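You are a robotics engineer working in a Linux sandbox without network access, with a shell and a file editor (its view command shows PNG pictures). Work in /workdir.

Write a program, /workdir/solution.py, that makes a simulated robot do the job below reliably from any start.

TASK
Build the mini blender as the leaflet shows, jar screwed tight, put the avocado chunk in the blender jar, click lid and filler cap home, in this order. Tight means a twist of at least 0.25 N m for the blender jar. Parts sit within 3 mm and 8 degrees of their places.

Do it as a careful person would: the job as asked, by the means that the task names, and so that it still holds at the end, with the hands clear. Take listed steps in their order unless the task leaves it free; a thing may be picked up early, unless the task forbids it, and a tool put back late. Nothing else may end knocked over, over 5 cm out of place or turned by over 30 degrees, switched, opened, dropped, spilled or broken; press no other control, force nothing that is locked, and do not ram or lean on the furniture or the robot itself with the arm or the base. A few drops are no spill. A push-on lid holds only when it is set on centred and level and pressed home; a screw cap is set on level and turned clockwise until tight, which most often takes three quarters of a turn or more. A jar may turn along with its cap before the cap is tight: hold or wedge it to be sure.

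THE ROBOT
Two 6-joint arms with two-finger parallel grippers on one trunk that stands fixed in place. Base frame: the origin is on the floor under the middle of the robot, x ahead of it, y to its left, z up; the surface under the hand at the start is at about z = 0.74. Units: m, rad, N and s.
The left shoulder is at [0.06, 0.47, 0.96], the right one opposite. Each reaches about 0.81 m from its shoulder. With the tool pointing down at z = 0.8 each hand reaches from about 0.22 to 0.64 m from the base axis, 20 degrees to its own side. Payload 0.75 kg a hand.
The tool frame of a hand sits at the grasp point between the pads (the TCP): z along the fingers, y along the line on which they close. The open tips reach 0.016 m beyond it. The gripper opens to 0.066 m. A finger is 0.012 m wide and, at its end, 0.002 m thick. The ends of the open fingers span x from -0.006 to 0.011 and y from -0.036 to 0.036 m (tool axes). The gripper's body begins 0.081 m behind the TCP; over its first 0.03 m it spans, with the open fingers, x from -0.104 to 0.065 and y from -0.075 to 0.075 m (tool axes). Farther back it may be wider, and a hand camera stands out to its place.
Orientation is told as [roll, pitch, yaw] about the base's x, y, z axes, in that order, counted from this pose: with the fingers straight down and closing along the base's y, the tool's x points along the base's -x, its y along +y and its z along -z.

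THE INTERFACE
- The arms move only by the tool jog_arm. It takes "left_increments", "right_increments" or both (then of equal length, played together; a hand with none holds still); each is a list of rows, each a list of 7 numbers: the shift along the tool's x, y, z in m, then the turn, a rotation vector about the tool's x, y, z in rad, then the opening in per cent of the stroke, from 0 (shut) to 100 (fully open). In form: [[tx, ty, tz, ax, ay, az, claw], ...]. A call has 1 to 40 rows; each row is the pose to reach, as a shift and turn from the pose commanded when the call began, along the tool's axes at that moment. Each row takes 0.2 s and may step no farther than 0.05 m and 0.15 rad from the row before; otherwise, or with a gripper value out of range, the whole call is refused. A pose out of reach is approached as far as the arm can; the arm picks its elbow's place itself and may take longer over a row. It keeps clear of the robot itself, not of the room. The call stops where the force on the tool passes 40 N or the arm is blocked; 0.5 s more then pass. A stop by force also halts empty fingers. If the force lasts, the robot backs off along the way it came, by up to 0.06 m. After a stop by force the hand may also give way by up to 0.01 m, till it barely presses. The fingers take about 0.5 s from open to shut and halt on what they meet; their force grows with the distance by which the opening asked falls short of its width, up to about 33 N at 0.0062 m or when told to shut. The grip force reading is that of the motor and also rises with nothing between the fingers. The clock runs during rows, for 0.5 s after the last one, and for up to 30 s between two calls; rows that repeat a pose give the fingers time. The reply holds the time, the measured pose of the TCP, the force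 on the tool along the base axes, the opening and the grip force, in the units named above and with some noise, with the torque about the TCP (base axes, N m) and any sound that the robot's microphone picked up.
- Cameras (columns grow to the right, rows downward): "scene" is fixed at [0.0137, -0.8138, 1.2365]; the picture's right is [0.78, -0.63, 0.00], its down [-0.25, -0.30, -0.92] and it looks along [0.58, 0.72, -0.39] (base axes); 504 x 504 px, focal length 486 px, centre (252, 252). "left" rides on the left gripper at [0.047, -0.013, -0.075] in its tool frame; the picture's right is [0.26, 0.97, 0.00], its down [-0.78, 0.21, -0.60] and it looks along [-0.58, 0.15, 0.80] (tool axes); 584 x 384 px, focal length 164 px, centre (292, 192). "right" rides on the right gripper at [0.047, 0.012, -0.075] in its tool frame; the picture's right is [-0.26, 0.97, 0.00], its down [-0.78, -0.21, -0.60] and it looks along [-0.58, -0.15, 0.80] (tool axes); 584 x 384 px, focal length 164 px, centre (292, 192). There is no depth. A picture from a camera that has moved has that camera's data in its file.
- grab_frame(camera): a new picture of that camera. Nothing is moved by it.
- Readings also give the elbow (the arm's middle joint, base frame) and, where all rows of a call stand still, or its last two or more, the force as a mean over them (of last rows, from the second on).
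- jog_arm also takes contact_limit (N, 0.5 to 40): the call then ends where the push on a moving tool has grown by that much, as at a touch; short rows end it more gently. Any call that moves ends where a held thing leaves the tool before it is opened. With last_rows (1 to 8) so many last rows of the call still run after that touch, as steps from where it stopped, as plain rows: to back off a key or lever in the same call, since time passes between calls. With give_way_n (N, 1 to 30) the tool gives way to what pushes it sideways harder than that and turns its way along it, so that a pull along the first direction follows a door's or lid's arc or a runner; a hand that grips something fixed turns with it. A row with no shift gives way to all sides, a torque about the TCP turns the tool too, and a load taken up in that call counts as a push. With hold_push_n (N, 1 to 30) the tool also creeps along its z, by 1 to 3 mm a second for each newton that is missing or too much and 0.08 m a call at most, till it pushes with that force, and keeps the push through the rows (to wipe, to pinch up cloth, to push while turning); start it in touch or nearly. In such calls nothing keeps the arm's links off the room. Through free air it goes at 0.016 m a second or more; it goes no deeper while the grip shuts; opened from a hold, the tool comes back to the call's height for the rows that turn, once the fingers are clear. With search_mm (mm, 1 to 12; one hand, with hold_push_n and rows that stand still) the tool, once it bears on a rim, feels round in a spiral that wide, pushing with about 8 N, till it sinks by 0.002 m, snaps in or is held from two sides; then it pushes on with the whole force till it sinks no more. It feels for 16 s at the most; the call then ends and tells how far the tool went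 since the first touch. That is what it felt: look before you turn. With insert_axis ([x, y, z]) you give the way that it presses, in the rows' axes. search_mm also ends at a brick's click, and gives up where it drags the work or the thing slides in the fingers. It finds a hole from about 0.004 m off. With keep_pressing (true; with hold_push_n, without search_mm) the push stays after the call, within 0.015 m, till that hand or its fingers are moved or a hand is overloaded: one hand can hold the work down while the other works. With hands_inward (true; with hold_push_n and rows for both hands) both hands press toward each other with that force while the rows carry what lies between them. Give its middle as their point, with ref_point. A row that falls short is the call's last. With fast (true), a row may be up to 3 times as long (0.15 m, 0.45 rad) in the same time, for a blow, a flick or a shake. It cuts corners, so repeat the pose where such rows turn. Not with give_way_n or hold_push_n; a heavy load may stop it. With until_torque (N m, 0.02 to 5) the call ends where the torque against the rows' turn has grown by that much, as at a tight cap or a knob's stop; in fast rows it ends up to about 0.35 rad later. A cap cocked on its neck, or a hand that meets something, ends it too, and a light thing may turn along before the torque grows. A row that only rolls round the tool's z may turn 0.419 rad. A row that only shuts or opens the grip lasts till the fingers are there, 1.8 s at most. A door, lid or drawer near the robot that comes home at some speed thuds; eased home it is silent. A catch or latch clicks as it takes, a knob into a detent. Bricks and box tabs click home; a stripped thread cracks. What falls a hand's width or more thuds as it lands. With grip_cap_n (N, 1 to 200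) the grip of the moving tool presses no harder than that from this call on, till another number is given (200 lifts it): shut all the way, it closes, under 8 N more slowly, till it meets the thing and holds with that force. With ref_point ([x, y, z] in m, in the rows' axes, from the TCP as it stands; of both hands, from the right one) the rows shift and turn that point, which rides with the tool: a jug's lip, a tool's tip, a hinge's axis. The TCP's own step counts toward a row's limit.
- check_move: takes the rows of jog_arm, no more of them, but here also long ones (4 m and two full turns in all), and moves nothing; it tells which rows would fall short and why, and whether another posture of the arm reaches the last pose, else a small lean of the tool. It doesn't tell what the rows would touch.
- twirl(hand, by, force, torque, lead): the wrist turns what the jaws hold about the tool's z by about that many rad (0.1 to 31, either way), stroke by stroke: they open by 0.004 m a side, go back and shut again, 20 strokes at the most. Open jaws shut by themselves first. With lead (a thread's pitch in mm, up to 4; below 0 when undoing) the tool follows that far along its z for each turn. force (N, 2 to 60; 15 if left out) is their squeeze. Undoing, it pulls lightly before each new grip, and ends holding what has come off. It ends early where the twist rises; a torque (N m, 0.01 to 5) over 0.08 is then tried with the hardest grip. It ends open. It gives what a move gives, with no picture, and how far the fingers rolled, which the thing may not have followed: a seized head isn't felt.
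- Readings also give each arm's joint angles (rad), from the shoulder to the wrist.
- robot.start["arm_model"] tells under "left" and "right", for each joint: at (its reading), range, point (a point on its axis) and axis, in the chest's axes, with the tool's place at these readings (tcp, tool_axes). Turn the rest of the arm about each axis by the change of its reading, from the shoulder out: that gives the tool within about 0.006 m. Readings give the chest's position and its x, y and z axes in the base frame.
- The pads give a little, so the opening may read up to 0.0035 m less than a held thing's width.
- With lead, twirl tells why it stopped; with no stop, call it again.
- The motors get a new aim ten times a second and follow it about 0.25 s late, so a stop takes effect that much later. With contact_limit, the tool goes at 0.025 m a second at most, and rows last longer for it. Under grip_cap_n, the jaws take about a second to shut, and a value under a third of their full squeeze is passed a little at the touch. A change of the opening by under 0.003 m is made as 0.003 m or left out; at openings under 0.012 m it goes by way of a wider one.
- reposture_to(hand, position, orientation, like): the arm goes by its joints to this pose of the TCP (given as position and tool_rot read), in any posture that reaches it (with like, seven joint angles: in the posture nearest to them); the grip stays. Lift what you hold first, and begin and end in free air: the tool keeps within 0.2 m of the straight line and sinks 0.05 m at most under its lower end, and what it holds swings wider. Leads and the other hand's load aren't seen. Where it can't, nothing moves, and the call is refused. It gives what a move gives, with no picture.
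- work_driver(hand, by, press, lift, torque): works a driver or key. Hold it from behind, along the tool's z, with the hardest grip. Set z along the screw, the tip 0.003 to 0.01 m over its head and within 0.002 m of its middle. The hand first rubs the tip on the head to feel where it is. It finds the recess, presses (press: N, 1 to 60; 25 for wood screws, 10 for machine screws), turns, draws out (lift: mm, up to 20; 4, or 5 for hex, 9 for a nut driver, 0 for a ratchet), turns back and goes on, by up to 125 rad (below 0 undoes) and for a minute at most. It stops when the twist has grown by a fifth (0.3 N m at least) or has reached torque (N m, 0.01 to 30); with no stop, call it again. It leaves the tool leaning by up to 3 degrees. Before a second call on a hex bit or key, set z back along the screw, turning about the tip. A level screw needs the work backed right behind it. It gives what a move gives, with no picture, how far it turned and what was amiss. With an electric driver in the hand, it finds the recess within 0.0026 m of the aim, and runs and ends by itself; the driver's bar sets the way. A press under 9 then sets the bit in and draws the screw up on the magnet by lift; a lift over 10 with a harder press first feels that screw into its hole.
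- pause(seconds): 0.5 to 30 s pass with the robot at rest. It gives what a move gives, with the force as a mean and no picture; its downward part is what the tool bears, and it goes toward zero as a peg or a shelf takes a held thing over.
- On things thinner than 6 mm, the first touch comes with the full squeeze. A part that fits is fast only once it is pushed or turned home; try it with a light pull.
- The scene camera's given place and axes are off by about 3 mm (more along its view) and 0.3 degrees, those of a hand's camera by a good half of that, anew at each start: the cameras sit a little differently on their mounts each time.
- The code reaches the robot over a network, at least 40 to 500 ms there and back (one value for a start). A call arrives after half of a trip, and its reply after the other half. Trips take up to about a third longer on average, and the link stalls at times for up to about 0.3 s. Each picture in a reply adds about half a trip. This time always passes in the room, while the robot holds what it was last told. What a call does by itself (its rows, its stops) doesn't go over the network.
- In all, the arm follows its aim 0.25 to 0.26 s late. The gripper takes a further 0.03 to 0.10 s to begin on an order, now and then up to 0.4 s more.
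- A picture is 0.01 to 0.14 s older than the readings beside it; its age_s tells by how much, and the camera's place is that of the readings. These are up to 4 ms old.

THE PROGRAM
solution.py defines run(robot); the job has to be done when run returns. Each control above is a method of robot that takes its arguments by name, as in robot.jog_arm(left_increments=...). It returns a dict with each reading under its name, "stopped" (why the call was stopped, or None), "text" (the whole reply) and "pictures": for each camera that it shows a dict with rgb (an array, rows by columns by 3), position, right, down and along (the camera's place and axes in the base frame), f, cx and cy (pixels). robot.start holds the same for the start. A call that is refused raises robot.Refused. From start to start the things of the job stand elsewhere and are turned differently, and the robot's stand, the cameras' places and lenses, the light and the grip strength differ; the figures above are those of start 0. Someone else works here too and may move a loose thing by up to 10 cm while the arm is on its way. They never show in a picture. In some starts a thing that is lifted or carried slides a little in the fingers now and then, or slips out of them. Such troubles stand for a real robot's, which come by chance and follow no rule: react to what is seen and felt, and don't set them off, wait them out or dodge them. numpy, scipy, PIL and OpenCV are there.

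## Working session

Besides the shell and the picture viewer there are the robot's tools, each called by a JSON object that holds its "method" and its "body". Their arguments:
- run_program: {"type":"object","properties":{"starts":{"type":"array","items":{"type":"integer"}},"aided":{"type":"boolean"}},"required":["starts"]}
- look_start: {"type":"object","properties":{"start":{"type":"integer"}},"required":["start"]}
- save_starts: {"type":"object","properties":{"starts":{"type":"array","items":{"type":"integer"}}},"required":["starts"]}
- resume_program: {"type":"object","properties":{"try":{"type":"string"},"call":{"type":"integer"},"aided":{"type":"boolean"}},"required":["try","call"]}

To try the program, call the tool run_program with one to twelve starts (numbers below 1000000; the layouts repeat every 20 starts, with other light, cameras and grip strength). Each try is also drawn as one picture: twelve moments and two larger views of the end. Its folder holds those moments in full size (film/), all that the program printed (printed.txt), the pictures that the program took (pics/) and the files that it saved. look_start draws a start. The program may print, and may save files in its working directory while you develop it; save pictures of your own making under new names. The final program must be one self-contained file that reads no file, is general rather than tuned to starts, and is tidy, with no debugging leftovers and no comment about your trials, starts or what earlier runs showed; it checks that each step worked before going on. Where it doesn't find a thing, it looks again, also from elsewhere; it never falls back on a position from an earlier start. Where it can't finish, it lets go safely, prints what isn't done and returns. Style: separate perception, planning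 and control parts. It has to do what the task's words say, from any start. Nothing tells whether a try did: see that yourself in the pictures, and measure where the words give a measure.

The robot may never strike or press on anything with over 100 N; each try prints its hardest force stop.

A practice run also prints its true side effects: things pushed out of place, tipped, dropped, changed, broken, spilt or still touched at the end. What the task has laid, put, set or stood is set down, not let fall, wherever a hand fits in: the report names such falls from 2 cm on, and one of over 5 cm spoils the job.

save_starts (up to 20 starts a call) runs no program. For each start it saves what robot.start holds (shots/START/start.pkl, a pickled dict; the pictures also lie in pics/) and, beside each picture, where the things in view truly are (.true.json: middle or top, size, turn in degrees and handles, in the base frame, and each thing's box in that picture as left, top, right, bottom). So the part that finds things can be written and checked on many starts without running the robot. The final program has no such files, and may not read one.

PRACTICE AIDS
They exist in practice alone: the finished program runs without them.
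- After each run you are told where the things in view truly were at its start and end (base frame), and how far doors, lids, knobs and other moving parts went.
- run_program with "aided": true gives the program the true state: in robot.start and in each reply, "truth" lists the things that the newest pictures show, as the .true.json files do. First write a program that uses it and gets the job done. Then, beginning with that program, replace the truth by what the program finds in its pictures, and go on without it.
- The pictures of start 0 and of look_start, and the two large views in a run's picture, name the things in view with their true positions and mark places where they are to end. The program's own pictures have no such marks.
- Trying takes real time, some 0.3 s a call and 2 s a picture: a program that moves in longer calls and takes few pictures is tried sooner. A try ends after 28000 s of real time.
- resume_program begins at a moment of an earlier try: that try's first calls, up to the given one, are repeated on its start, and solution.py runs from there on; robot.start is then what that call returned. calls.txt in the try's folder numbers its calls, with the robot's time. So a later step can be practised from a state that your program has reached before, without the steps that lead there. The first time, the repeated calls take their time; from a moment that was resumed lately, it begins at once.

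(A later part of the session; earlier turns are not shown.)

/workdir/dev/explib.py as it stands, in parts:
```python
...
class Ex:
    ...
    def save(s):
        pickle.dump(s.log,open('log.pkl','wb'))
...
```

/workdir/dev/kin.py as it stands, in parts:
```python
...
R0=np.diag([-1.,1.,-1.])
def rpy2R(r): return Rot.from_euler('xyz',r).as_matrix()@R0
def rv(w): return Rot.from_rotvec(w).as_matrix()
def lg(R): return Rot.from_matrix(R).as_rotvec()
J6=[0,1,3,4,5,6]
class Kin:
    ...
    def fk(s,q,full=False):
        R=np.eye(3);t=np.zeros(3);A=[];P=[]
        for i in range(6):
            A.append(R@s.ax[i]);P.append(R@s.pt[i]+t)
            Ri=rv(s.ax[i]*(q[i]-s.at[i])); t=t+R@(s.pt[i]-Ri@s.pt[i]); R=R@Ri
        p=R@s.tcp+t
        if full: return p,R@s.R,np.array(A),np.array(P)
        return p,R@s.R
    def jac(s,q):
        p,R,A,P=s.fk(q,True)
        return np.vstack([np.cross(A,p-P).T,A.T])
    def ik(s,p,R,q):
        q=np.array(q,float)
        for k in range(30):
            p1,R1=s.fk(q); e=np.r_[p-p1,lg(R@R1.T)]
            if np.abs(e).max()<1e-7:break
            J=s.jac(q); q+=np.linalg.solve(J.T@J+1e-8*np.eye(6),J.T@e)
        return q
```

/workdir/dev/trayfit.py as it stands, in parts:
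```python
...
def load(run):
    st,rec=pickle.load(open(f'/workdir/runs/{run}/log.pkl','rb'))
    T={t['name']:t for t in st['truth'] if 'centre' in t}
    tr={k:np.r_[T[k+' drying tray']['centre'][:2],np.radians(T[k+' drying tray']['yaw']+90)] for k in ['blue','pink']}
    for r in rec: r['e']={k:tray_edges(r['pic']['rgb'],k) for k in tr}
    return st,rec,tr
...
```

```bash
cd /workdir/dev; cat > fitkp.py <<'E'
from trayfit import *
import matplotlib
E
python3 -c "import matplotlib" ; python3 - <<'E'
from trayfit import *
for run in ['007_start0','007_start5','007_start17','007_start20']:
  st,rec=pickle.load(open(f'/workdir/runs/{run}/log.pkl','rb'))
  for h,sg in [('left',-1),('right',1)]:
    K=Kin(st,h); E=[];T=[];Gf=[];S=[]; qp=None
    for r in rec:
        if r['h']!=h: continue
        rep=r['rep']; pic=r['pic']
        R=rpy2R(rep[h+'_tool_rot']); p=np.array(rep[h+'_position'])
        q=K.ik(p,R,np.array(rep[h+'_joint angles'])[J6]); qc=K.ik(*r['cmd'],q)
        E.append(qc-q); T.append(K.jac(q).T@np.r_[rep[h+'_wrist_force'],rep[h+'_torque']])
        p,R,A,P=K.fk(q,True)
        g=lambda i,c: A[i]@np.cross(c-P[i],[0,0,-1])
        Gf.append([[g(i,P[2]) if i<2 else 0,g(i,P[4]) if i<3 else 0,g(i,p-0.1*R[:,2]),g(i,p-0.1*R[:,2]+0.03*R[:,0])-g(i,p-0.1*R[:,2])] for i in range(6)])
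        S.append(np.sign(q-qp) if qp is not None else np.zeros(6)); qp=q
    E=np.array(E);T=np.array(T);Gf=np.array(Gf);S=np.array(S)
    o=[]
    for j in range(6):
        X=np.c_[T[:,j],Gf[:,j],np.ones(len(E))]
        c=np.linalg.lstsq(X,E[:,j],rcond=1e-3)[0]
        o.append('j%d kp %.0f rms %.1f range %.0f..%.0f'%(j,-1/c[0],1000*np.std(X@c-E[:,j]),1000*E[:,j].min(),1000*E[:,j].max()))
    print(run,h,' | '.join(o))
    if run=='007_start0' and h=='left': print(np.c_[1000*E,T,S])
E
```

```text
007_start0 left j0 kp 533 rms 2.3 range -6..5 | j1 kp 1788 rms 13.4 range -40..8 | j2 kp 131 rms 4.7 range -5..35 | j3 kp -170 rms 2.8 range -8..7 | j4 kp -336 rms 5.1 range -30..-8 | j5 kp -15 rms 5.4 range -10..14
[[ -1.55 -23.36  18.1   -4.34 -21.34   9.23   0.17  -0.08  -1.3   -0.03  -0.87  -0.     0.     0.     0.     0.     0.     0.  ]
 [ -4.86 -19.79  20.97  -6.29 -29.61   4.82   0.24  -0.48  -1.71  -0.12  -0.92   0.02  -1.    -1.     1.     1.    -1.    -1.  ]
 [ -2.22  -1.64  10.63  -0.23 -25.92  -0.7    0.16   0.58   1.64  -0.04   1.06  -0.01  -1.     1.    -1.     1.     1.    -1.  ]
 [ -5.72  -2.29   8.7   -2.28 -15.72  11.75  -0.09   0.41   1.46   0.19   1.11   0.02   1.     1.    -1.    -1.     1.     1.  ]
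 [  0.15 -22.65  18.22  -2.94 -23.71   5.57   0.21  -0.07  -1.33   0.05  -0.8   -0.     1.    -1.     1.     1.    -1.    -1.  ]
 [ -0.71   3.2   -1.04  -7.65 -13.64  11.37  -0.28   0.13   0.98   0.08   0.71   0.04  -1.     1.    -1.    -1.     1.     1.  ]
 [ -1.74 -17.97   6.38   6.1  -20.21 -10.22  -0.29   0.9    0.93  -0.25   0.25   0.    -1.    -1.     1.     1.    -1.    -1.  ]
 [ -3.75   1.17   6.    -1.6  -19.11   5.76   0.35  -0.31   0.85   0.15   0.75  -0.02  -1.    -1.    -1.    -1.     1.     1.  ]
 [  2.5   -6.78  15.56  -7.31 -18.83  14.2   -0.5    0.38   1.4    0.06   1.05   0.02   1.     1.    -1.    -1.     1.     1.  ]
 [  0.27 -35.01  32.86   0.07 -27.92   9.48   0.5   -0.54  -1.85  -0.07  -1.15   0.     1.    -1.     1.     1.    -1.    -1.  ]
 [ -2.02 -25.78  24.67   1.37 -30.33   8.78   0.28  -0.1   -1.51   0.09  -0.99   0.01  -1.    -1.     1.     1.    -1.     1.  ]
 [  0.76   7.65  -4.78  -5.72 -10.02  10.52  -0.46   0.06   1.05   0.01   0.72  -0.03   1.     1.    -1.    -1.     1.     1.  ]
 [ -0.94  -0.73   2.15   1.78 -15.38   0.    -0.02   0.5    1.54  -0.01   1.24  -0.     1.     1.    -1.     1.     1.    -1.  ]
 [ -1.02 -19.59  22.56   3.96 -23.73  -1.74   0.32  -0.21  -0.46   0.06  -0.38   0.    -1.     1.     1.     1.    -1.    -1.  ]
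 [  0.26 -40.07  34.6   -3.35 -26.81   5.88  -0.4    0.43  -0.97  -0.15  -1.21  -0.02  -1.    -1.     1.     1.     1.     1.  ]
 [  1.99   2.57  18.03   7.11 -28.69  -7.24   0.47  -0.74  -0.62   0.12  -0.16   0.     1.    -1.     1.     1.    -1.    -1.  ]
 [  1.1   -4.12  14.82  -0.64 -20.93   5.11   0.38   0.19   1.37   0.16   1.11   0.01   1.     1.    -1.    -1.     1.     1.  ]
 [ -0.65 -28.07  18.67  -3.18 -22.31   8.45   0.33   0.36  -0.83   0.08  -0.75   0.02   1.    -1.     1.    -1.    -1.     1.  ]
 [  0.67  -6.22  15.39  -4.46 -24.75   0.3   -0.09   0.28   1.4    0.     1.11  -0.02  -1.     1.    -1.     1.     1.    -1.  ]
 [  0.84 -38.08  20.3   -3.35 -23.51  11.39   0.12   0.5    0.11   0.14  -0.23   0.02  -1.    -1.     1.    -1.    -1.     1.  ]
 [  1.66 -23.46  19.3   -4.35 -25.74   5.06  -0.41  -0.    -1.55  -0.22  -1.1    0.02   1.    -1.     1.    -1.    -1.    -1.  ]
 [ -3.06  -8.79  24.51   4.7  -25.05  -1.     0.24  -0.05  -0.32   0.12  -0.15   0.01  -1.     1.    -1.     1.     1.     1.  ]
 [  5.26 -18.17  25.4   -5.4   -7.94  11.1   -0.05   0.02  -0.81  -0.    -0.68   0.04  -1.    -1.     1.    -1.     1.    -1.  ]]
007_start0 right j0 kp -781 rms 2.3 range -5..6 | j1 kp 133 rms 10.5 range -30..7 | j2 kp 140 rms 3.0 range -1..22 | j3 kp -128 rms 4.9 range -16..13 | j4 kp -1210 rms 3.1 range -27..-12 | j5 kp -5 rms 8.8 range -16..27
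007_start5 left j0 kp -263 rms 2.5 range -6..5 | j1 kp -4628 rms 9.0 range -25..7 | j2 kp 167 rms 3.4 range -12..15 | j3 kp 1389 rms 3.5 range -11..15 | j4 kp -327 rms 3.2 range -23..-7 | j5 kp -7 rms 6.6 range -14..16
007_start5 right j0 kp 294 rms 2.8 range -5..6 | j1 kp 86243 rms 11.5 range -33..9 | j2 kp 194 rms 4.7 range -10..22 | j3 kp -398 rms 3.7 range -16..7 | j4 kp 1605 rms 7.6 range -27..2 | j5 kp -4 rms 5.0 range -8..21
007_start17 left j0 kp 377 rms 3.6 range -5..10 | j1 kp 143 rms 12.4 range -36..10 | j2 kp 122 rms 9.0 range -18..26 | j3 kp 252 rms 3.1 range -13..2 | j4 kp -667 rms 7.5 range -30..0 | j5 kp -7 rms 5.4 range -3..23
007_start17 right j0 kp 184 rms 3.7 range -7..7 | j1 kp 190 rms 7.8 range -28..5 | j2 kp 212 rms 4.8 range -5..16 | j3 kp -210 rms 4.0 range -15..16 | j4 kp 9050 rms 3.8 range -22..-7 | j5 kp -44 rms 8.0 range -17..23
007_start20 left j0 kp -22998 rms 3.0 range -6..9 | j1 kp -138 rms 13.1 range -42..7 | j2 kp 147 rms 3.8 range -6..27 | j3 kp 240 rms 3.1 range -11..12 | j4 kp -253 rms 4.9 range -35..-8 | j5 kp -11 rms 6.6 range -9..18
007_start20 right j0 kp 1012 rms 2.9 range -8..3 | j1 kp 98 rms 9.9 range -29..7 | j2 kp 188 rms 4.5 range -9..20 | j3 kp -168 rms 5.2 range -15..17 | j4 kp 1564 rms 3.9 range -25..-8 | j5 kp -8 rms 8.1 range -19..22Traceback (most recent call last):
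  File "<string>", line 1, in <module>
    import matplotlib
ModuleNotFoundError: No module named 'matplotlib'
```

```bash
cd /workdir/dev; python3 - <<'E'
from trayfit import *
np.set_printoptions(precision=1)
for run in ['007_start0','007_start5','007_start17','007_start20']:
  st,rec=pickle.load(open(f'/workdir/runs/{run}/log.pkl','rb'))
  for h in ['left','right']:
    K=Kin(st,h); E=[]
    C=[np.array(st[h+'_position']),R0]; A=[K.tcp.copy(),K.R.copy()]
    for r in rec:
        if r['h']!=h: continue
        p,R=r['cmd']
        A=[A[0]+A[1]@C[1].T@(p-C[0]),A[1]@C[1].T@R]; C=[p,R]
        rep=r['rep']
        q=K.ik(np.array(rep[h+'_position']),rpy2R(rep[h+'_tool_rot']),np.array(rep[h+'_joint angles'])[J6]); qc=K.ik(*A,q)
        E.append(qc-q)
    E=1000*np.array(E)
    print(run,h,E.min(0),E.max(0),st[h+'_tool_rot'])
E
```

```text
007_start0 left [ -3.7 -25.2 -20.9 -16.8  -7.8  -4.7] [12.8 15.8 13.7 -2.1 20.6 15.9] [0.014, 0.009, -0.005]
007_start0 right [ -3.9 -22.8 -11.5 -12.4  -9.6  -6.8] [ 9.2 10.1 12.3  8.1  5.6 13.1] [-0.011, 0.012, 0.005]
007_start5 left [ -4.8 -24.  -11.6 -16.7 -10.1  -7.2] [ 5.3  7.3 13.9  1.7 11.5 13.7] [0.014, 0.009, -0.002]
007_start5 right [ -3.6 -27.6 -15.8 -15.5 -13.   -8.3] [11.5 10.9 16.9  2.3 24.3 12. ] [-0.014, 0.007, 0.005]
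007_start17 left [ -3.9 -28.4 -34.  -18.2 -16.7  -4.3] [12.7 20.3 18.  -3.8 19.  22.4] [0.012, 0.009, -0.005]
007_start17 right [ -4.9 -23.  -14.3 -13.   -6.   -5. ] [10.3  9.4  9.4  3.  14.8 13.4] [-0.01, 0.01, 0.004]
007_start20 left [ -5.1 -32.6 -11.4 -16.5 -15.   -4.5] [14.9  8.5 22.6 -1.5  8.2 16.7] [0.014, 0.007, -0.003]
007_start20 right [ -5.  -25.3 -10.2 -13.8 -12.6  -8.3] [ 3.5  6.7 16.9  2.3 11.  12.8] [-0.012, 0.008, 0.003]
```

```bash
cd /workdir; cat dev/kin.py > solution.py; cat >> solution.py <<'E'
import pickle
def R2rpy(R): return Rot.from_matrix(R@R0).as_euler('xyz')
def run(robot):
    np.set_printoptions(precision=1,suppress=True,linewidth=200)
    h='left'; K=Kin(robot.start,h); C=[None,None]; out=[]; S={'claw':0,'q':K.at}
    def rec(tag,rep,pic=False):
        q=K.ik(np.array(rep[h+'_position']),rpy2R(rep[h+'_tool_rot']),np.array(rep[h+'_joint angles'])[J6]); qc=K.ik(*C,q); S['q']=q
        P=robot.grab_frame(camera=h)['pictures'][h] if pic else None
        out.append((tag,C[0].copy(),C[1].copy(),rep,P))
        print(tag,1000*(np.array(rep[h+'_position'])-C[0]),1000*(qc-q),rep.get(h+'_mean force',rep[h+'_wrist_force']),rep[h+'_torque'],rep['stopped'])
    def path(poses,tag,pic=False,**kw):
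        rows=[list(map(float,np.r_[C[1].T@(p-C[0]),lg(C[1].T@R),S['claw']])) for p,R in poses]
        rep=robot.jog_arm(left_increments=rows,**kw); C[:]=poses[-1]; rec(tag,rep,pic); return rep
    def to(p,R=None,tag='to',pic=False,hold=0,**kw):
        R=C[1] if R is None else R; p=np.array(p,float); w=lg(C[1].T@R)
        n=int(max(1,np.ceil(np.linalg.norm(p-C[0])/0.03),np.ceil(np.linalg.norm(w)/0.12)))
        P=[(C[0]+(p-C[0])*(i+1)/n,C[1]@rv(w*(i+1)/n)) for i in range(n)]
        return path(P+P[-1:]*hold,tag,pic,**kw)
    def dither(tag):
        qc=K.ik(*C,S['q']); b=np.array([5,22,16,10,10,10])/1000; P=[]
        for a in [1.2,-1.1,1,-.9,.8,-.7,.6,-.5,.4,-.3]: P+=[K.fk(qc+a*b)]*2
        path(P+[tuple(C)],tag)
    try:
        p0=np.array([0.40,0.15,0.90]); C[:]=[p0,R0]
        rep=robot.reposture_to(hand=h,position=p0.tolist(),orientation=[0,0,0]); print(rep['text'][:0]); rec('repost',rep)
        to(p0); dither('d1')
        for k in range(2):
            to([0.5,0.35,0.95],rpy2R([0,-0.5,0.8])); to([0.3,0.4,0.85],rpy2R([0.2,0,-1.2])); to([0.45,0.05,0.9],rpy2R([0,-0.5,-0.8])); to(p0,R0); dither('d2')
        rec('repost',robot.reposture_to(hand=h,position=p0.tolist(),orientation=[0,0,0])); dither('d3')
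        for k in range(14): to(p0-[0,0,0.012+0.0005*k],tag='fine',pic=True)
        to([0.33,0.05,0.80]); to([0.33,0.05,0.765])
        for k in range(14):
            rep=to([0.33,0.05,0.755-0.005*k],tag='press',hold=2,pic=(k%3==0))
            if rep['stopped'] or np.linalg.norm(rep[h+'_wrist_force'])>33: break
        to([0.33,0.05,0.80])
    finally:
        pickle.dump((robot.start,out),open('log.pkl','wb'))
E
```

```text
(no output)
```

{"method": "run_program", "body": {"starts": [0], "aided": true}}

```text
start 0: the program ran to its end; ended at 73 s after 50 calls; force stops 0; side effects: none; picture: runs/008_start0/film.png
truly, at the start (base frame, m): jar collar middle [0.45, 0.147, 0.762], turned -30.0 degrees; spindle plate middle [0.545, 0.252, 0.758], turned -70.0 degrees; sealing ring middle [0.537, 0.145, 0.748], turned -90.0 degrees; drive coupling middle [0.37, 0.137, 0.751], turned -90.0 degrees; speed knob middle [0.456, 0.352, 0.748], turned -93.0 degrees; blunt beater middle [0.516, 0.349, 0.748], turned -112.0 degrees; blender jar middle [0.491, -0.255, 0.799], turned -91.0 degrees; avocado chunk middle [0.357, -0.167, 0.757], turned 114.0 degrees; blender jar top [0.491, -0.27, 0.759], turned 89.0 degrees; jar lid middle [0.396, -0.274, 0.755], turned -91.0 degrees; filler cap middle [0.316, -0.283, 0.754], turned -91.0 degrees; pink drying tray middle [0.416, -0.224, 0.746], turned -91.0 degrees; blue drying tray middle [0.455, 0.197, 0.747], turned -90.0 degrees; mini blender base middle [0.495, -0.028, 0.782], turned -90.0 degrees; yellow t-shirt middle [0.671, 0.233, 0.772], its own corners (two of the hem, then the upper outer ends) [[0.751, 0.237, 0.741], [0.679, 0.229, 0.741], [0.623, 0.331, 0.741], [0.727, 0.156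, 0.741]], the middle of its top edge [0.588, 0.256, 0.746], 21% lying open
truly, at the end (base frame, m): jar collar middle [0.45, 0.147, 0.762], turned -30.0 degrees; spindle plate middle [0.545, 0.252, 0.758], turned -70.0 degrees; sealing ring middle [0.537, 0.145, 0.748], turned -90.0 degrees; drive coupling middle [0.37, 0.137, 0.751], turned -90.0 degrees; speed knob middle [0.456, 0.352, 0.748], turned -93.0 degrees; blunt beater middle [0.516, 0.349, 0.748], turned -112.0 degrees; blender jar middle [0.491, -0.255, 0.799], turned -91.0 degrees; avocado chunk middle [0.357, -0.167, 0.757], turned 114.0 degrees; blender jar top [0.491, -0.27, 0.759], turned 89.0 degrees; jar lid middle [0.396, -0.274, 0.755], turned -91.0 degrees; filler cap middle [0.316, -0.283, 0.754], turned -91.0 degrees; blue drying tray middle [0.455, 0.197, 0.747], turned -90.0 degrees; mini blender base middle [0.495, -0.028, 0.782], turned -90.0 degrees; pink drying tray middle [0.416, -0.224, 0.746], turned -91.0 degrees; yellow t-shirt middle [0.671, 0.233, 0.772], its own corners (two of the hem, then the upper outer ends) [[0.751, 0.237, 0.741], [0.679, 0.229, 0.741], [0.623, 0.331, 0.741], [0.727, 0.156, 0.741]], the middle of its top edge [0.588, 0.256, 0.746], 21% lying open
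0.07, 0.01, -0.02] None
to [-3.6  4.6 -8.7] [  1.3  -2.  -21.3  -2.1   3.3   7. ] [-2.6, 3.1, 0.0] [-0.04, -0.05, -0.03] None
to [ -1.7   0.9 -14.8] [ -4.  -30.3  -2.4   7.1   4.6   2.7] [3.4, -2.9, -1.3] [-0.06, -0.1, -0.02] None
d2 [ -1.5   0.9 -10.7] [ -1.7 -22.9  -0.    2.3  -1.    1.6] [1.2, -1.3, -0.6] [-0.07, -0.06, 0.0] None
repost [ -1.7   1.1 -10.8] [ -1.7 -22.2  -1.7   2.3  -0.1   1.6] [2.6, -2.6, 0.5] [-0.01, 0.05, -0.02] None
d3 [ -2.    2.5 -11.2] [  1.9 -18.1  -9.9  -2.2   5.3   4.8] [1.0, -0.2, 0.2] [-0.03, 0.01, 0.01] None
fine [-1.1  1.8 -3.1] [ 2.3 -3.9 -4.7 -2.7 -1.4  5.3] [0.7, -0.2, 1.3] [0.03, 0.1, 0.01] None
fine [-1.1  1.7 -3.1] [ 1.5 -3.2 -5.8 -1.2  0.5  4. ] [-0.2, -1.4, 0.8] [0.08, 0.07, -0.02] None
fine [-1.5  1.5 -2.8] [ 1.2 -3.3 -4.7 -2.7 -2.1  4.3] [0.5, -0.6, 1.0] [0.05, 0.09, -0.02] None
fine [-1.4  1.4 -2.6] [ 0.6 -2.5 -5.1 -1.2 -0.9  5.1] [0.4, 0.2, 2.4] [0.07, 0.09, 0.03] None
fine [-1.3  1.5 -2.6] [ 0.9 -2.6 -5.1 -1.2 -0.9  5.4] [-0.4, -0.3, 1.3] [0.03, 0.09, -0.01] None
fine [-0.9  1.3 -2.6] [ 0.9 -2.6 -5.1 -0.5  1.3  5.1] [-0.3, -0.4, 0.8] [0.06, 0.1, 0.02] None
fine [-1.1  1.5 -3.1] [ 1.2 -3.7 -5.  -1.2  0.2  3.7] [-0.8, 1.2, 1.2] [0.04, 0.06, 0.01] None
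fine [-1.1  1.4 -2.9] [ 1.  -3.7 -4.3 -1.2 -0.5  5.5] [0.7, 0.1, 0.9] [0.07, 0.08, -0.04] None
fine [-1.1  1.4 -2.6] [ 1.  -3.3 -3.9 -1.2 -1.4  5.5] [-0.5, 0.7, 1.9] [0.06, 0.09, 0.03] None
fine [-1.2  1.4 -2.5] [ 0.9 -2.9 -4.1 -1.2 -1.5  5.4] [-0.1, 0.2, 0.7] [0.06, 0.09, 0.0] None
fine [-1.2  1.4 -2.2] [ 0.9 -2.5 -3.7 -1.2 -2.3  5.4] [0.0, -0.1, 0.9] [0.04, 0.12, -0.02] None
fine [-0.7  1.1 -2.7] [ 1.8 -4.1 -2.8 -2.8 -0.2  6.9] [-0.3, 0.1, 0.7] [0.03, 0.11, 0.0] None
fine [-0.9  1.2 -2.5] [ 1.  -4.1 -2.2 -1.2 -2.3  5.5] [0.1, 0.8, 0.8] [0.04, 0.04, 0.01] None
fine [-1.2  1.6 -3.5] [ 1.2 -3.9 -6.1 -1.2  1.5  5.7] [0.7, -0.3, 1.1] [0.09, 0.05, -0.01] None
to [-4.3  6.8 -7.2] [  0.5  -2.1 -24.   -1.2   4.    8.3] [-1.7, 2.7, 0.8] [0.08, 0.08, 0.0] None
to [-3.1  5.1 -6.4] [  0.6  -5.6 -14.8  -0.9   3.2   6.2] [-1.5, 1.8, 1.5] [0.03, 0.05, -0.01] None
press [-2.8  5.   1. ] [  0.7   8.8 -14.    0.1 -11.5   5.6] [-5.86, 10.28, 15.28] [0.02, 0.21, -0.07] None
press [-2.7  4.9  5.9] [  0.7  18.4 -13.6   0.2 -21.5   7.7] [-9.3, 15.72, 25.34] [0.17, 0.32, -0.06] None
press [-2.6  4.9 10.9] [  0.9  28.6 -14.    0.2 -31.3   7.8] [-12.33, 19.7, 31.39] [0.23, 0.41, -0.08] None
to [-5.1  8.2 -1. ] [ -0.8   1.5  -7.4   3.  -36.5   5.1] [0.8, -0.9, -2.5] [-0.07, -0.07, 0.0] None
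```

```bash
cd /workdir; D=$(ls -d runs/* | tail -1); head -16 $D/printed.txt; cd dev; python3 - <<'E'
from trayfit import *
import glob
st,out=pickle.load(open(sorted(glob.glob('/workdir/runs/*'))[-1]+'/log.pkl','rb'))
for tag,p,R,rep,P in out:
    if tag=='fine': print(1000*p[2],1000*np.array(rep['left_position']),1000*P['position'],1000*P['along'])
E
```

```text
repost [ 0.2  1.  -2. ] [ 3.  -5.2  1.6 -2.8 -3.5  1.9] [0.3, -0.1, 1.5] [0.04, 0.1, 0.01] None
to [-0.3  1.  -2.7] [ 1.6 -5.8 -0.  -1.2 -2.7  0.1] [0.78, -0.11, 1.08] [0.05, 0.03, -0.01] None
d1 [ -3.2   2.4 -11.5] [ -0.5 -19.1  -9.4  -1.3   0.9   4.2] [-0.4, 0.4, -0.4] [-0.04, -0.04, -0.01] None
to [ -2.7  -0.4 -15. ] [  0.4 -28.3  -4.7 -11.2   0.2   2.2] [2.4, -1.9, -1.3] [-0.07, 0.0, -0.02] None
to [-2.4  0.1 -3.6] [ -3.2 -15.4   1.8  -2.7  -6.7   2.8] [3.0, -1.1, -0.8] [0.07, 0.06, 0.0] None
to [-3.5  5.5 -8.3] [  2.5   0.4 -24.   -2.2   3.6   8.9] [-2.3, 2.9, -0.2] [-0.03, -0.09, 0.0] None
to [ -0.6   1.3 -16.5] [ -0.1 -32.   -5.6   3.1  12.9   1.9] [3.7, -3.4, -1.2] [-0.04, -0.1, -0.06] None
d2 [ -2.7   1.8 -10.3] [ -0.9 -18.7  -5.8  -0.6  -1.    2.5] [1.1, -1.2, -1.0] [0.0, 0.03, 0.06] None
to [ -2.9   1.  -15.8] [  2.4 -26.2 -11.5  -7.9   6.3   2.1] [2.5, -1.3, 0.0] [-0.03, 0.06, 0.01] None
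to [-1.3  0.7 -4.6] [ -5.  -21.9   2.9  11.2  -3.1 -16.2] [2.3, -1.6, -1.4] [0.07, 0.01, -0.02] None
to [-3.6  4.6 -8.7] [  1.3  -2.  -21.3  -2.1   3.3   7. ] [-2.6, 3.1, 0.0] [-0.04, -0.05, -0.03] None
to [ -1.7   0.9 -14.8] [ -4.  -30.3  -2.4   7.1   4.6   2.7] [3.4, -2.9, -1.3] [-0.06, -0.1, -0.02] None
d2 [ -1.5   0.9 -10.7] [ -1.7 -22.9  -0.    2.3  -1.    1.6] [1.2, -1.3, -0.6] [-0.07, -0.06, 0.0] None
repost [ -1.7   1.1 -10.8] [ -1.7 -22.2  -1.7   2.3  -0.1   1.6] [2.6, -2.6, 0.5] [-0.01, 0.05, -0.02] None
d3 [ -2.    2.5 -11.2] [  1.9 -18.1  -9.9  -2.2   5.3   4.8] [1.0, -0.2, 0.2] [-0.03, 0.01, 0.01] None
888.0 [398.9 151.8 884.9] [352.1 138.5 960.5] [ 570.1  155.  -806.9]
887.5000000000001 [398.9 151.7 884.4] [352.1 138.5 960.2] [ 570.3  154.8 -806.7]
887.0 [398.5 151.5 884.2] [352.  138.5 960. ] [ 570.   155.1 -806.9]
886.5000000000001 [398.6 151.4 883.9] [352.2 138.1 959.9] [ 570.8  154.5 -806.4]
886.0 [398.7 151.5 883.4] [352.2 138.1 959.6] [ 570.5  154.7 -806.5]
885.5000000000001 [399.1 151.3 882.9] [352.4 138.2 958.6] [ 571.5  153.8 -806.1]
885.0 [398.9 151.5 881.9] [352.4 138.1 957.6] [ 570.3  155.1 -806.6]
884.5000000000001 [398.9 151.4 881.6] [352.4 138.  957.3] [ 570.5  155.  -806.5]
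884.0 [398.9 151.4 881.4] [352.2 138.1 957. ] [ 570.7  154.5 -806.4]
883.5000000000001 [398.8 151.4 881. ] [352.1 138.1 956.7] [ 570.6  154.6 -806.5]
883.0 [398.8 151.4 880.8] [352.3 138.  956.5] [ 570.8  154.8 -806.3]
882.5000000000001 [399.3 151.1 879.8] [352.2 138.2 955.6] [ 571.6  154.1 -806. ]
882.0 [399.1 151.2 879.5] [352.2 138.3 955.3] [ 571.3  154.4 -806.1]
881.5000000000001 [398.8 151.6 878. ] [351.9 138.3 953.9] [ 571.1  154.5 -806.2]
```

```bash
cd /workdir; cat dev/kin.py > solution.py; cat >> solution.py <<'E'
import pickle
def run(robot):
    np.set_printoptions(precision=1,suppress=True,linewidth=200)
    h='left'; K=Kin(robot.start,h); C=[None,None]; out=[]; S={'claw':0,'q':K.at}
    T={t['name']:t for t in robot.start['truth'] if 'centre' in t}
    b=T['mini blender base']['centre']
    def rec(tag,rep,pic=False):
        q=K.ik(np.array(rep[h+'_position']),rpy2R(rep[h+'_tool_rot']),np.array(rep[h+'_joint angles'])[J6]); qc=K.ik(*C,q); S['q']=q; S['qc']=qc
        P=robot.grab_frame(camera=h)['pictures'][h] if pic else None
        out.append((tag,C[0].copy(),C[1].copy(),rep,P))
        F=np.array(rep.get(h+'_mean force',rep[h+'_wrist_force'])); S['F']=F
        p,R,A,Pt=K.fk(q,True); tip=p+0.014*R[:,2]
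        print(tag,1000*p,1000*(qc-q),F,rep[h+'_torque'],np.einsum('ij,ij->i',A,np.cross(tip-Pt,F)),rep['stopped'])
    def path(poses,tag,pic=False,**kw):
        rows=[list(map(float,np.r_[C[1].T@(p-C[0]),lg(C[1].T@R),S['claw']])) for p,R in poses]
        rep=robot.jog_arm(left_increments=rows,**kw); C[:]=poses[-1]; rec(tag,rep,pic); return rep
    def to(p,R=None,tag='to',pic=False,hold=0,**kw):
        R=C[1] if R is None else R; p=np.array(p,float); w=lg(C[1].T@R)
        n=int(max(1,np.ceil(np.linalg.norm(p-C[0])/0.03),np.ceil(np.linalg.norm(w)/0.12)))
        P=[(C[0]+(p-C[0])*(i+1)/n,C[1]@rv(w*(i+1)/n)) for i in range(n)]
        return path(P+P[-1:]*hold,tag,pic,**kw)
    try:
        p0=np.array([b[0]-0.17,b[1]+0.05,0.90]); C[:]=[p0,R0]
        rec('repost',robot.reposture_to(hand=h,position=p0.tolist(),orientation=[0,0,0]))
        to(p0-[0,0,0.125])
        z=0.775
        while S['F'][2]<4:
            z-=0.003; to([p0[0],p0[1],z],hold=2,pic=True)
        q0=S['q'].copy(); e0=np.array([0,-19,-8,0,0,4])/1000
        for e in [(0,25,15,0,0,0),(0,35,22,0,0,0),(0,45,30,0,0,0),(0,55,30,0,0,0),(0,55,40,0,0,0),(0,55,40,0,10,0),(0,55,40,0,-10,0),(0,55,40,0,0,0),(10,55,40,0,0,0),(20,55,40,0,0,0),(-20,55,40,0,0,0),(0,55,40,20,0,0),(0,55,40,-20,0,0),(0,55,40,0,0,0),(0,65,45,0,0,0),(0,45,30,0,0,0),(0,25,15,0,0,0)]:
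            path([K.fk(q0+e0+np.array(e)/1000)]*3,str(e),pic=True)
        to(p0)
    finally:
        pickle.dump((robot.start,out),open('log.pkl','wb'))
E
```

```text
(no output)
```

{"method": "run_program", "body": {"starts": [0,14], "aided": true}}

```text
start 0: the program ran to its end; ended at 41 s after 49 calls; force stops 0; side effects: none; picture: runs/009_start0/film.png
truly, at the start (base frame, m): jar collar middle [0.45, 0.147, 0.762], turned -30.0 degrees; spindle plate middle [0.545, 0.252, 0.758], turned -70.0 degrees; sealing ring middle [0.537, 0.145, 0.748], turned -90.0 degrees; drive coupling middle [0.37, 0.137, 0.751], turned -90.0 degrees; speed knob middle [0.456, 0.352, 0.748], turned -93.0 degrees; blunt beater middle [0.516, 0.349, 0.748], turned -112.0 degrees; blender jar middle [0.491, -0.255, 0.799], turned -91.0 degrees; avocado chunk middle [0.357, -0.167, 0.757], turned 114.0 degrees; blender jar top [0.491, -0.27, 0.759], turned 89.0 degrees; jar lid middle [0.396, -0.274, 0.755], turned -91.0 degrees; filler cap middle [0.316, -0.283, 0.754], turned -91.0 degrees; pink drying tray middle [0.416, -0.224, 0.746], turned -91.0 degrees; blue drying tray middle [0.455, 0.197, 0.747], turned -90.0 degrees; mini blender base middle [0.495, -0.028, 0.782], turned -90.0 degrees; yellow t-shirt middle [0.671, 0.233, 0.772], its own corners (two of the hem, then the upper outer ends) [[0.751, 0.237, 0.741], [0.679, 0.229, 0.741], [0.623, 0.331, 0.741], [0.727, 0.156, 0.741]], the middle of its top edge [0.588, 0.256, 0.746], 21% lying open
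truly, at the end (base frame, m): jar collar middle [0.45, 0.147, 0.762], turned -30.0 degrees; spindle plate middle [0.545, 0.252, 0.758], turned -70.0 degrees; sealing ring middle [0.537, 0.145, 0.748], turned -90.0 degrees; drive coupling middle [0.37, 0.137, 0.751], turned -90.0 degrees; speed knob middle [0.456, 0.352, 0.748], turned -93.0 degrees; blunt beater middle [0.516, 0.349, 0.748], turned -112.0 degrees; blender jar middle [0.491, -0.255, 0.799], turned -91.0 degrees; avocado chunk middle [0.357, -0.167, 0.757], turned 114.0 degrees; blender jar top [0.491, -0.27, 0.759], turned 89.0 degrees; jar lid middle [0.396, -0.274, 0.755], turned -91.0 degrees; filler cap middle [0.316, -0.283, 0.754], turned -91.0 degrees; mini blender base middle [0.495, -0.028, 0.782], turned -90.0 degrees; blue drying tray middle [0.455, 0.197, 0.747], turned -90.0 degrees; pink drying tray middle [0.416, -0.224, 0.746], turned -91.0 degrees; yellow t-shirt middle [0.671, 0.233, 0.772], its own corners (two of the hem, then the upper outer ends) [[0.751, 0.237, 0.741], [0.679, 0.229, 0.741], [0.623, 0.331, 0.741], [0.727, 0.156, 0.741]], the middle of its top edge [0.588, 0.256, 0.746], 21% lying open
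0.16, -0.02] [ -0.  -10.   -5.5   0.   -0.4  -0. ] None
(0, 45, 30, 0, 0, 0) [324.   24.5 756.1] [ 1.4 26.1 21.8 -2.6 -0.   6.7] [ 1.7 -2.2 24.4] [0.04, 0.27, 0.0] [ -0.2 -13.2  -7.2  -0.1  -0.5  -0. ] None
(0, 55, 30, 0, 0, 0) [324.   24.5 756.1] [ 1.4 36.1 21.8 -2.6 -0.   6.7] [ 1.2 -1.1 28. ] [0.06, 0.21, -0.02] [ -0.2 -14.8  -7.7  -0.1  -0.3  -0. ] None
(0, 55, 40, 0, 0, 0) [324.1  24.5 756.1] [ 1.9 37.1 29.9 -3.8  2.6  7.9] [ 2.8 -4.2 33. ] [0.01, 0.34, 0.01] [ -0.2 -18.2 -10.2  -0.   -1.   -0. ] None
(0, 55, 40, 0, 10, 0) [324.   24.5 756.1] [ 1.8 37.2 29.5 -3.8 12.8  7.7] [ 4.1 -7.3 31.2] [-0.02, 0.22, 0.02] [  0.1 -18.  -11.    0.1  -1.7  -0. ] None
(0, 55, 40, 0, -10, 0) [324.   24.5 756.1] [ 1.1 37.9 28.2 -1.8 -5.5  6. ] [ 1.4 -2.2 31.3] [-0.08, 0.24, -0.07] [ -0.  -16.8  -8.9  -0.   -0.5  -0. ] None
(0, 55, 40, 0, 0, 0) [324.1  24.5 756.1] [ 1.3 37.7 28.6 -1.8  4.3  6.2] [ 2.6 -4.1 32.7] [-0.01, 0.31, -0.01] [ -0.1 -18.  -10.1  -0.   -1.   -0. ] None
(10, 55, 40, 0, 0, 0) [323.9  24.6 756.1] [10.4 38.9 26.   0.2  6.6  4.3] [ 3.6 -3.7 28.7] [-0.18, 0.11, 0.01] [ -0.6 -16.   -9.1  -0.2  -1.   -0. ] None
(20, 55, 40, 0, 0, 0) [323.9  24.6 756.1] [20.  37.9 28.2  1.4  3.8  1.3] [ 4.8 -3.9 27.6] [-0.16, 0.15, 0.03] [ -1.1 -15.6  -9.1  -0.4  -1.2  -0. ] None
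(-20, 55, 40, 0, 0, 0) [324.   24.5 756.1] [-18.9  37.9  28.2  -1.8   4.5   4. ] [ 1.5 -5.3 25.6] [-0.13, 0.16, -0.04] [  0.7 -14.4  -8.5   0.3  -1.1  -0. ] None
(0, 55, 40, 20, 0, 0) [324.1  24.7 756. ] [ 6.2 37.3 28.9  4.1  3.2  2.4] [ 4.1 -4.8 27.9] [-0.01, 0.2, -0.13] [ -0.6 -15.8  -9.4  -0.1  -1.3  -0. ] None
(0, 55, 40, -20, 0, 0) [323.9  24.5 756.1] [-4.4 38.  27.8 -5.7  4.7 -9.9] [ 1.5 -4.3 31.1] [-0.08, 0.29, 0.13] [  0.5 -17.   -9.5   0.1  -0.9  -0. ] None
(0, 55, 40, 0, 0, 0) [323.9  24.6 756.1] [-1.8 38.9 26.1  7.   6.5 -3.5] [ 2.9 -5.1 27.9] [-0.06, 0.14, -0.03] [  0.1 -15.7  -9.2  -0.   -1.2  -0. ] None
(0, 65, 45, 0, 0, 0) [324.   24.6 756.1] [-1.  48.1 32.7  5.   4.7 -1.6] [ 3.4 -5.2 33.4] [0.03, 0.24, -0.01] [ -0.1 -18.6 -10.7  -0.1  -1.2  -0. ] None
(0, 45, 30, 0, 0, 0) [323.8  24.5 756.1] [-1.  27.  20.   3.5  1.7 -0.8] [ 1.3 -2.  20.6] [-0.2, 0.05, -0.02] [ -0.  -11.2  -6.1  -0.   -0.4  -0. ] None
(0, 25, 15, 0, 0, 0) [323.8  24.5 756.2] [ 1.1  6.6  6.1 -2.6  0.1  4.4] [-0.1  0.2 11.6] [-0.09, -0.01, 0.01] [-0.  -6.  -2.9 -0.   0.1  0. ] None
to [322.   27.3 876.8] [  1.2 -35.6 -16.8  -2.5   4.7   4.9] [ 0.2 -0.1 -2.3] [-0.03, -0.03, -0.01] [-0.1  1.2  0.6 -0.  -0.1 -0. ] None

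start 14: the program ran to its end; ended at 38 s after 51 calls; force stops 0; side effects: none; picture: runs/009_start14/film.png
truly, at the start (base frame, m): jar collar middle [0.45, 0.247, 0.762], turned -30.0 degrees; spindle plate middle [0.545, 0.352, 0.758], turned -70.0 degrees; sealing ring middle [0.537, 0.245, 0.748], turned -90.0 degrees; drive coupling middle [0.37, 0.237, 0.751], turned -90.0 degrees; speed knob middle [0.47, 0.342, 0.753], turned -171.0 degrees; blunt beater middle [0.351, 0.444, 0.748], turned -51.0 degrees; blender jar middle [0.529, -0.16, 0.799], turned -89.0 degrees; avocado chunk middle [0.393, -0.075, 0.757], turned 116.0 degrees; blender jar top [0.529, -0.175, 0.759], turned 91.0 degrees; jar lid middle [0.434, -0.181, 0.755], turned -89.0 degrees; filler cap middle [0.354, -0.192, 0.754], turned -89.0 degrees; mini blender base middle [0.495, 0.072, 0.782], turned -90.0 degrees; blue drying tray middle [0.455, 0.297, 0.747], turned -90.0 degrees; pink drying tray middle [0.453, -0.131, 0.746], turned -89.0 degrees
truly, at the end (base frame, m): jar collar middle [0.45, 0.247, 0.762], turned -30.0 degrees; spindle plate middle [0.545, 0.352, 0.758], turned -70.0 degrees; sealing ring middle [0.537, 0.245, 0.748], turned -90.0 degrees; drive coupling middle [0.37, 0.237, 0.751], turned -90.0 degrees; speed knob middle [0.47, 0.342, 0.753], turned -171.0 degrees; blunt beater middle [0.351, 0.444, 0.748], turned -51.0 degrees; blender jar middle [0.529, -0.16, 0.799], turned -89.0 degrees; avocado chunk middle [0.393, -0.075, 0.757], turned 116.0 degrees; blender jar top [0.529, -0.175, 0.759], turned 91.0 degrees; jar lid middle [0.434, -0.181, 0.755], turned -89.0 degrees; filler cap middle [0.354, -0.192, 0.754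], turned -89.0 degrees; mini blender base middle [0.495, 0.072, 0.782], turned -90.0 degrees; blue drying tray middle [0.455, 0.297, 0.747], turned -90.0 degrees; pink drying tray middle [0.453, -0.131, 0.746], turned -89.0 degrees; yellow t-shirt middle [0.671, 0.333, 0.771], its own corners (two of the hem, then the upper outer ends) [[0.751, 0.337, 0.741], [0.679, 0.329, 0.741], [0.623, 0.431, 0.741], [0.727, 0.256, 0.741]], the middle of its top edge [0.588, 0.356, 0.746], 21% lying open
.03] [-0.2 -8.6 -5.1 -0.1 -0.6 -0. ] None
(0, 45, 30, 0, 0, 0) [324.3 124.6 754.1] [-0.1 27.3 18.3 -0.4  6.   1.2] [ 3.5 -4.3 24.1] [0.06, -0.01, 0.0] [ -0.1 -11.7  -7.4  -0.   -1.2  -0. ] None
(0, 55, 30, 0, 0, 0) [324.2 124.6 754. ] [-0.3 37.2 18.  -0.4  6.3  1. ] [ 2.5 -3.7 27. ] [-0.14, -0.16, -0.03] [  0.1 -12.7  -7.5   0.1  -0.9  -0. ] None
(0, 55, 40, 0, 0, 0) [324.3 124.6 754. ] [-0.4 37.4 27.7  0.8  7.1  0. ] [ 3.9 -5.6 32.1] [-0.13, -0.12, -0.01] [  0.1 -15.5  -9.6   0.1  -1.4  -0. ] None
(0, 55, 40, 0, 10, 0) [324.1 124.6 754. ] [-0.8 37.7 27.2  0.8 17.4 -0.3] [ 6.4 -8.5 25.6] [-0.2, -0.24, -0.04] [  0.  -13.5  -9.9   0.   -2.3  -0. ] None
(0, 55, 40, 0, -10, 0) [324.3 124.6 754. ] [-0.4 37.4 27.7  0.8 -2.9  1. ] [ 3.4 -4.3 31.1] [0.02, -0.04, -0.02] [ -0.  -14.8  -8.9  -0.   -1.2  -0. ] None
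(0, 55, 40, 0, 0, 0) [324.2 124.6 754. ] [-0.6 37.5 27.4  0.8  7.2  0.8] [ 4.4 -5.5 31.2] [-0.08, -0.1, 0.02] [ -0.1 -15.1  -9.6  -0.   -1.5  -0. ] None
(10, 55, 40, 0, 0, 0) [324.2 124.5 754. ] [ 8.2 37.5 27.4  3.9  7.7 -2.5] [ 4.9 -4.7 28.7] [-0.11, -0.13, 0.02] [ -0.5 -14.   -8.9  -0.2  -1.4  -0. ] None
(20, 55, 40, 0, 0, 0) [324.1 124.4 753.9] [16.3 37.3 27.3  9.   8.1 -8.1] [ 5.7 -3.8 28.6] [-0.16, -0.21, 0.05] [ -1.  -13.8  -8.8  -0.4  -1.4  -0. ] None
(-20, 55, 40, 0, 0, 0) [324.4 124.8 754. ] [-19.1  38.1  26.3  -2.1   8.8   4.4] [ 3.  -7.1 30.1] [-0.01, -0.04, -0.09] [  0.9 -14.7  -9.5   0.3  -1.6  -0. ] None
(0, 55, 40, 20, 0, 0) [324.4 124.7 754. ] [ 3.1 37.9 26.7 10.8  8.6  4.6] [ 5.7 -5.2 32.3] [0.05, -0.07, -0.13] [ -0.6 -15.7 -10.   -0.2  -1.6  -0. ] None
(0, 55, 40, -20, 0, 0) [324.  124.5 754. ] [-5.8 38.3 25.8 -4.7  9.5 -8.7] [ 3.4 -6.2 28.2] [-0.11, -0.07, 0.1] [  0.5 -13.8  -8.9   0.1  -1.5  -0. ] None
(0, 55, 40, 0, 0, 0) [324.2 124.6 754. ] [-2.6 37.9 26.6  7.   8.5  0.3] [ 4.6 -6.2 31.8] [0.01, -0.05, -0.09] [  0.1 -15.5 -10.   -0.   -1.6  -0. ] None
(0, 65, 45, 0, 0, 0) [324.2 124.6 753.9] [-1.4 47.8 31.3  3.1  9.3  4.5] [ 5.4 -6.4 36.2] [0.01, -0.07, -0.06] [ -0.2 -17.6 -11.2  -0.1  -1.8  -0. ] None
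(0, 45, 30, 0, 0, 0) [324.2 124.6 754.1] [-0.9 27.4 18.2  1.7  5.8  3.9] [ 3.  -3.6 21.4] [-0.13, -0.17, -0.05] [ -0.1 -10.3  -6.5  -0.   -1.   -0. ] None
(0, 25, 15, 0, 0, 0) [324.2 124.6 754.3] [-0.9  7.9  3.2  1.7  5.4  3.9] [ 0.7 -1.5 11.1] [-0.11, -0.12, -0.02] [ 0.2 -5.2 -3.   0.1 -0.3 -0. ] None
to [320.7 127.3 881.5] [ -0.1 -31.8 -17.6  -1.    5.4   0.4] [ 0.7  0.  -2.2] [-0.09, -0.04, -0.03] [-0.2  0.9  0.4 -0.1 -0.1 -0. ] None
```

```bash
cd /workdir; cat runs/009_start0/printed.txt | cut -c1-170 | head -12
```

```text
repost [321.2  25.7 893.2] [ -1.8  -4.5 -15.4  -2.2  -3.6   8.8] [-2.5  4.1  0. ] [0.08, 0.06, -0.01] [0.  0.4 1.4 0.  1.  0. ] None
to [324.   23.7 773.7] [  0.2  -4.5   3.8  -0.5 -12.4   0.4] [1.3 0.1 0.6] [0.09, 0.06, -0.01] [-0.6 -0.4 -0.4 -0.2 -0.1 -0. ] None
to [324.   23.9 769.2] [ 0.4 -6.7  2.6 -0.5 -8.9  0.6] [ 0.1 -0.4  1.4] [0.08, 0.04, -0.02] [ 0.  -0.8 -0.5  0.  -0.1 -0. ] None
to [323.9  24.2 765.5] [ 0.3 -7.6  1.8  0.1 -8.   0.3] [-0.1  0.3  1.4] [0.05, 0.07, 0.03] [-0.1 -0.6 -0.2 -0.   0.1  0. ] None
to [324.   24.  762.7] [ 0.5 -7.5  2.2 -0.5 -7.8  0.7] [-0.2  0.1  1.2] [0.07, 0.08, 0.03] [ 0.1 -0.6 -0.2  0.   0.   0. ] None
to [323.6  24.6 759. ] [  0.5  -8.9   2.4  -0.7 -10.1   0.9] [-0.2  0.4  1.3] [0.07, 0.06, 0.03] [-0.  -0.6 -0.1 -0.   0.1  0. ] None
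to [323.7  24.3 756.2] [ 0.1 -7.8  1.   0.1 -7.   0.1] [-0.2  0.9  3.7] [0.03, 0.09, 0.02] [-0.1 -1.7 -0.6 -0.   0.2  0. ] None
to [323.8  24.3 756.1] [  0.2  -2.4   1.2   0.1 -12.8   0.2] [-1.6  3.1  9.5] [0.07, 0.17, -0.07] [-0.1 -4.1 -1.1 -0.   0.8  0. ] None
(0, 25, 15, 0, 0, 0) [323.9  24.4 756.1] [ 0.9  5.5  8.1 -2.  -1.6  6. ] [ 0.4 -0.1 14.7] [0.09, 0.17, 0.0] [-0.1 -7.7 -3.8 -0.  -0.  -0. ] None
(0, 35, 22, 0, 0, 0) [323.9  24.4 756.1] [ 1.1 16.  14.  -2.6 -0.2  6.5] [ 1.1 -1.9 18.4] [0.05, 0.16, -0.02] [ -0.  -10.   -5.5   0.   -0.4  -0. ] None
(0, 45, 30, 0, 0, 0) [324.   24.5 756.1] [ 1.4 26.1 21.8 -2.6 -0.   6.7] [ 1.7 -2.2 24.4] [0.04, 0.27, 0.0] [ -0.2 -13.2  -7.2  -0.1  -0.5  -0. ] None
(0, 55, 30, 0, 0, 0) [324.   24.5 756.1] [ 1.4 36.1 21.8 -2.6 -0.   6.7] [ 1.2 -1.1 28. ] [0.06, 0.21, -0.02] [ -0.2 -14.8  -7.7  -0.1  -0.3  -0. ] None
```

```bash
cd /workdir/dev; python3 - <<'E'
from trayfit import *
from PIL import Image, ImageDraw
st,rec=pickle.load(open('/workdir/runs/007_start5/log.pkl','rb'))
W=Image.new('RGB',(1752,1536))
k=0
for claw in [100,60,20,0]:
    rs=[r for r in rec if r['h']=='left' and r['claw']==claw]
    print(claw,[r['rep']['left_gripper_width'] for r in rs])
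    im=np.max([r['pic']['rgb'] for r in rs],0)
    im=(255*(im/255)**0.5).astype(np.uint8)
    I=Image.fromarray(im).crop((0,120,584,384)).resize((1752,792),Image.BICUBIC)
    d=ImageDraw.Draw(I)
    for x in range(0,584,20): d.line([(x*3,0),(x*3,8)],fill=(255,0,0)); d.text((x*3+2,8),str(x),fill=(255,0,0))
    for y in range(120,384,20): d.line([(0,(y-120)*3),(8,(y-120)*3)],fill=(255,0,0)); d.text((10,(y-120)*3),str(y),fill=(255,0,0))
    if claw in(100,20): W.paste(I,(0,768*k)); k+=1
W.save('/tmp/a.png')
E
```

```text
100 [0.0659, 0.0659, 0.0659, 0.0659, 0.0659, 0.0659, 0.0659, 0.0659]
60 [0.0402, 0.0398, 0.0402]
20 [0.0129, 0.0129, 0.0129]
0 [0.0, 0.0, 0.0]
```

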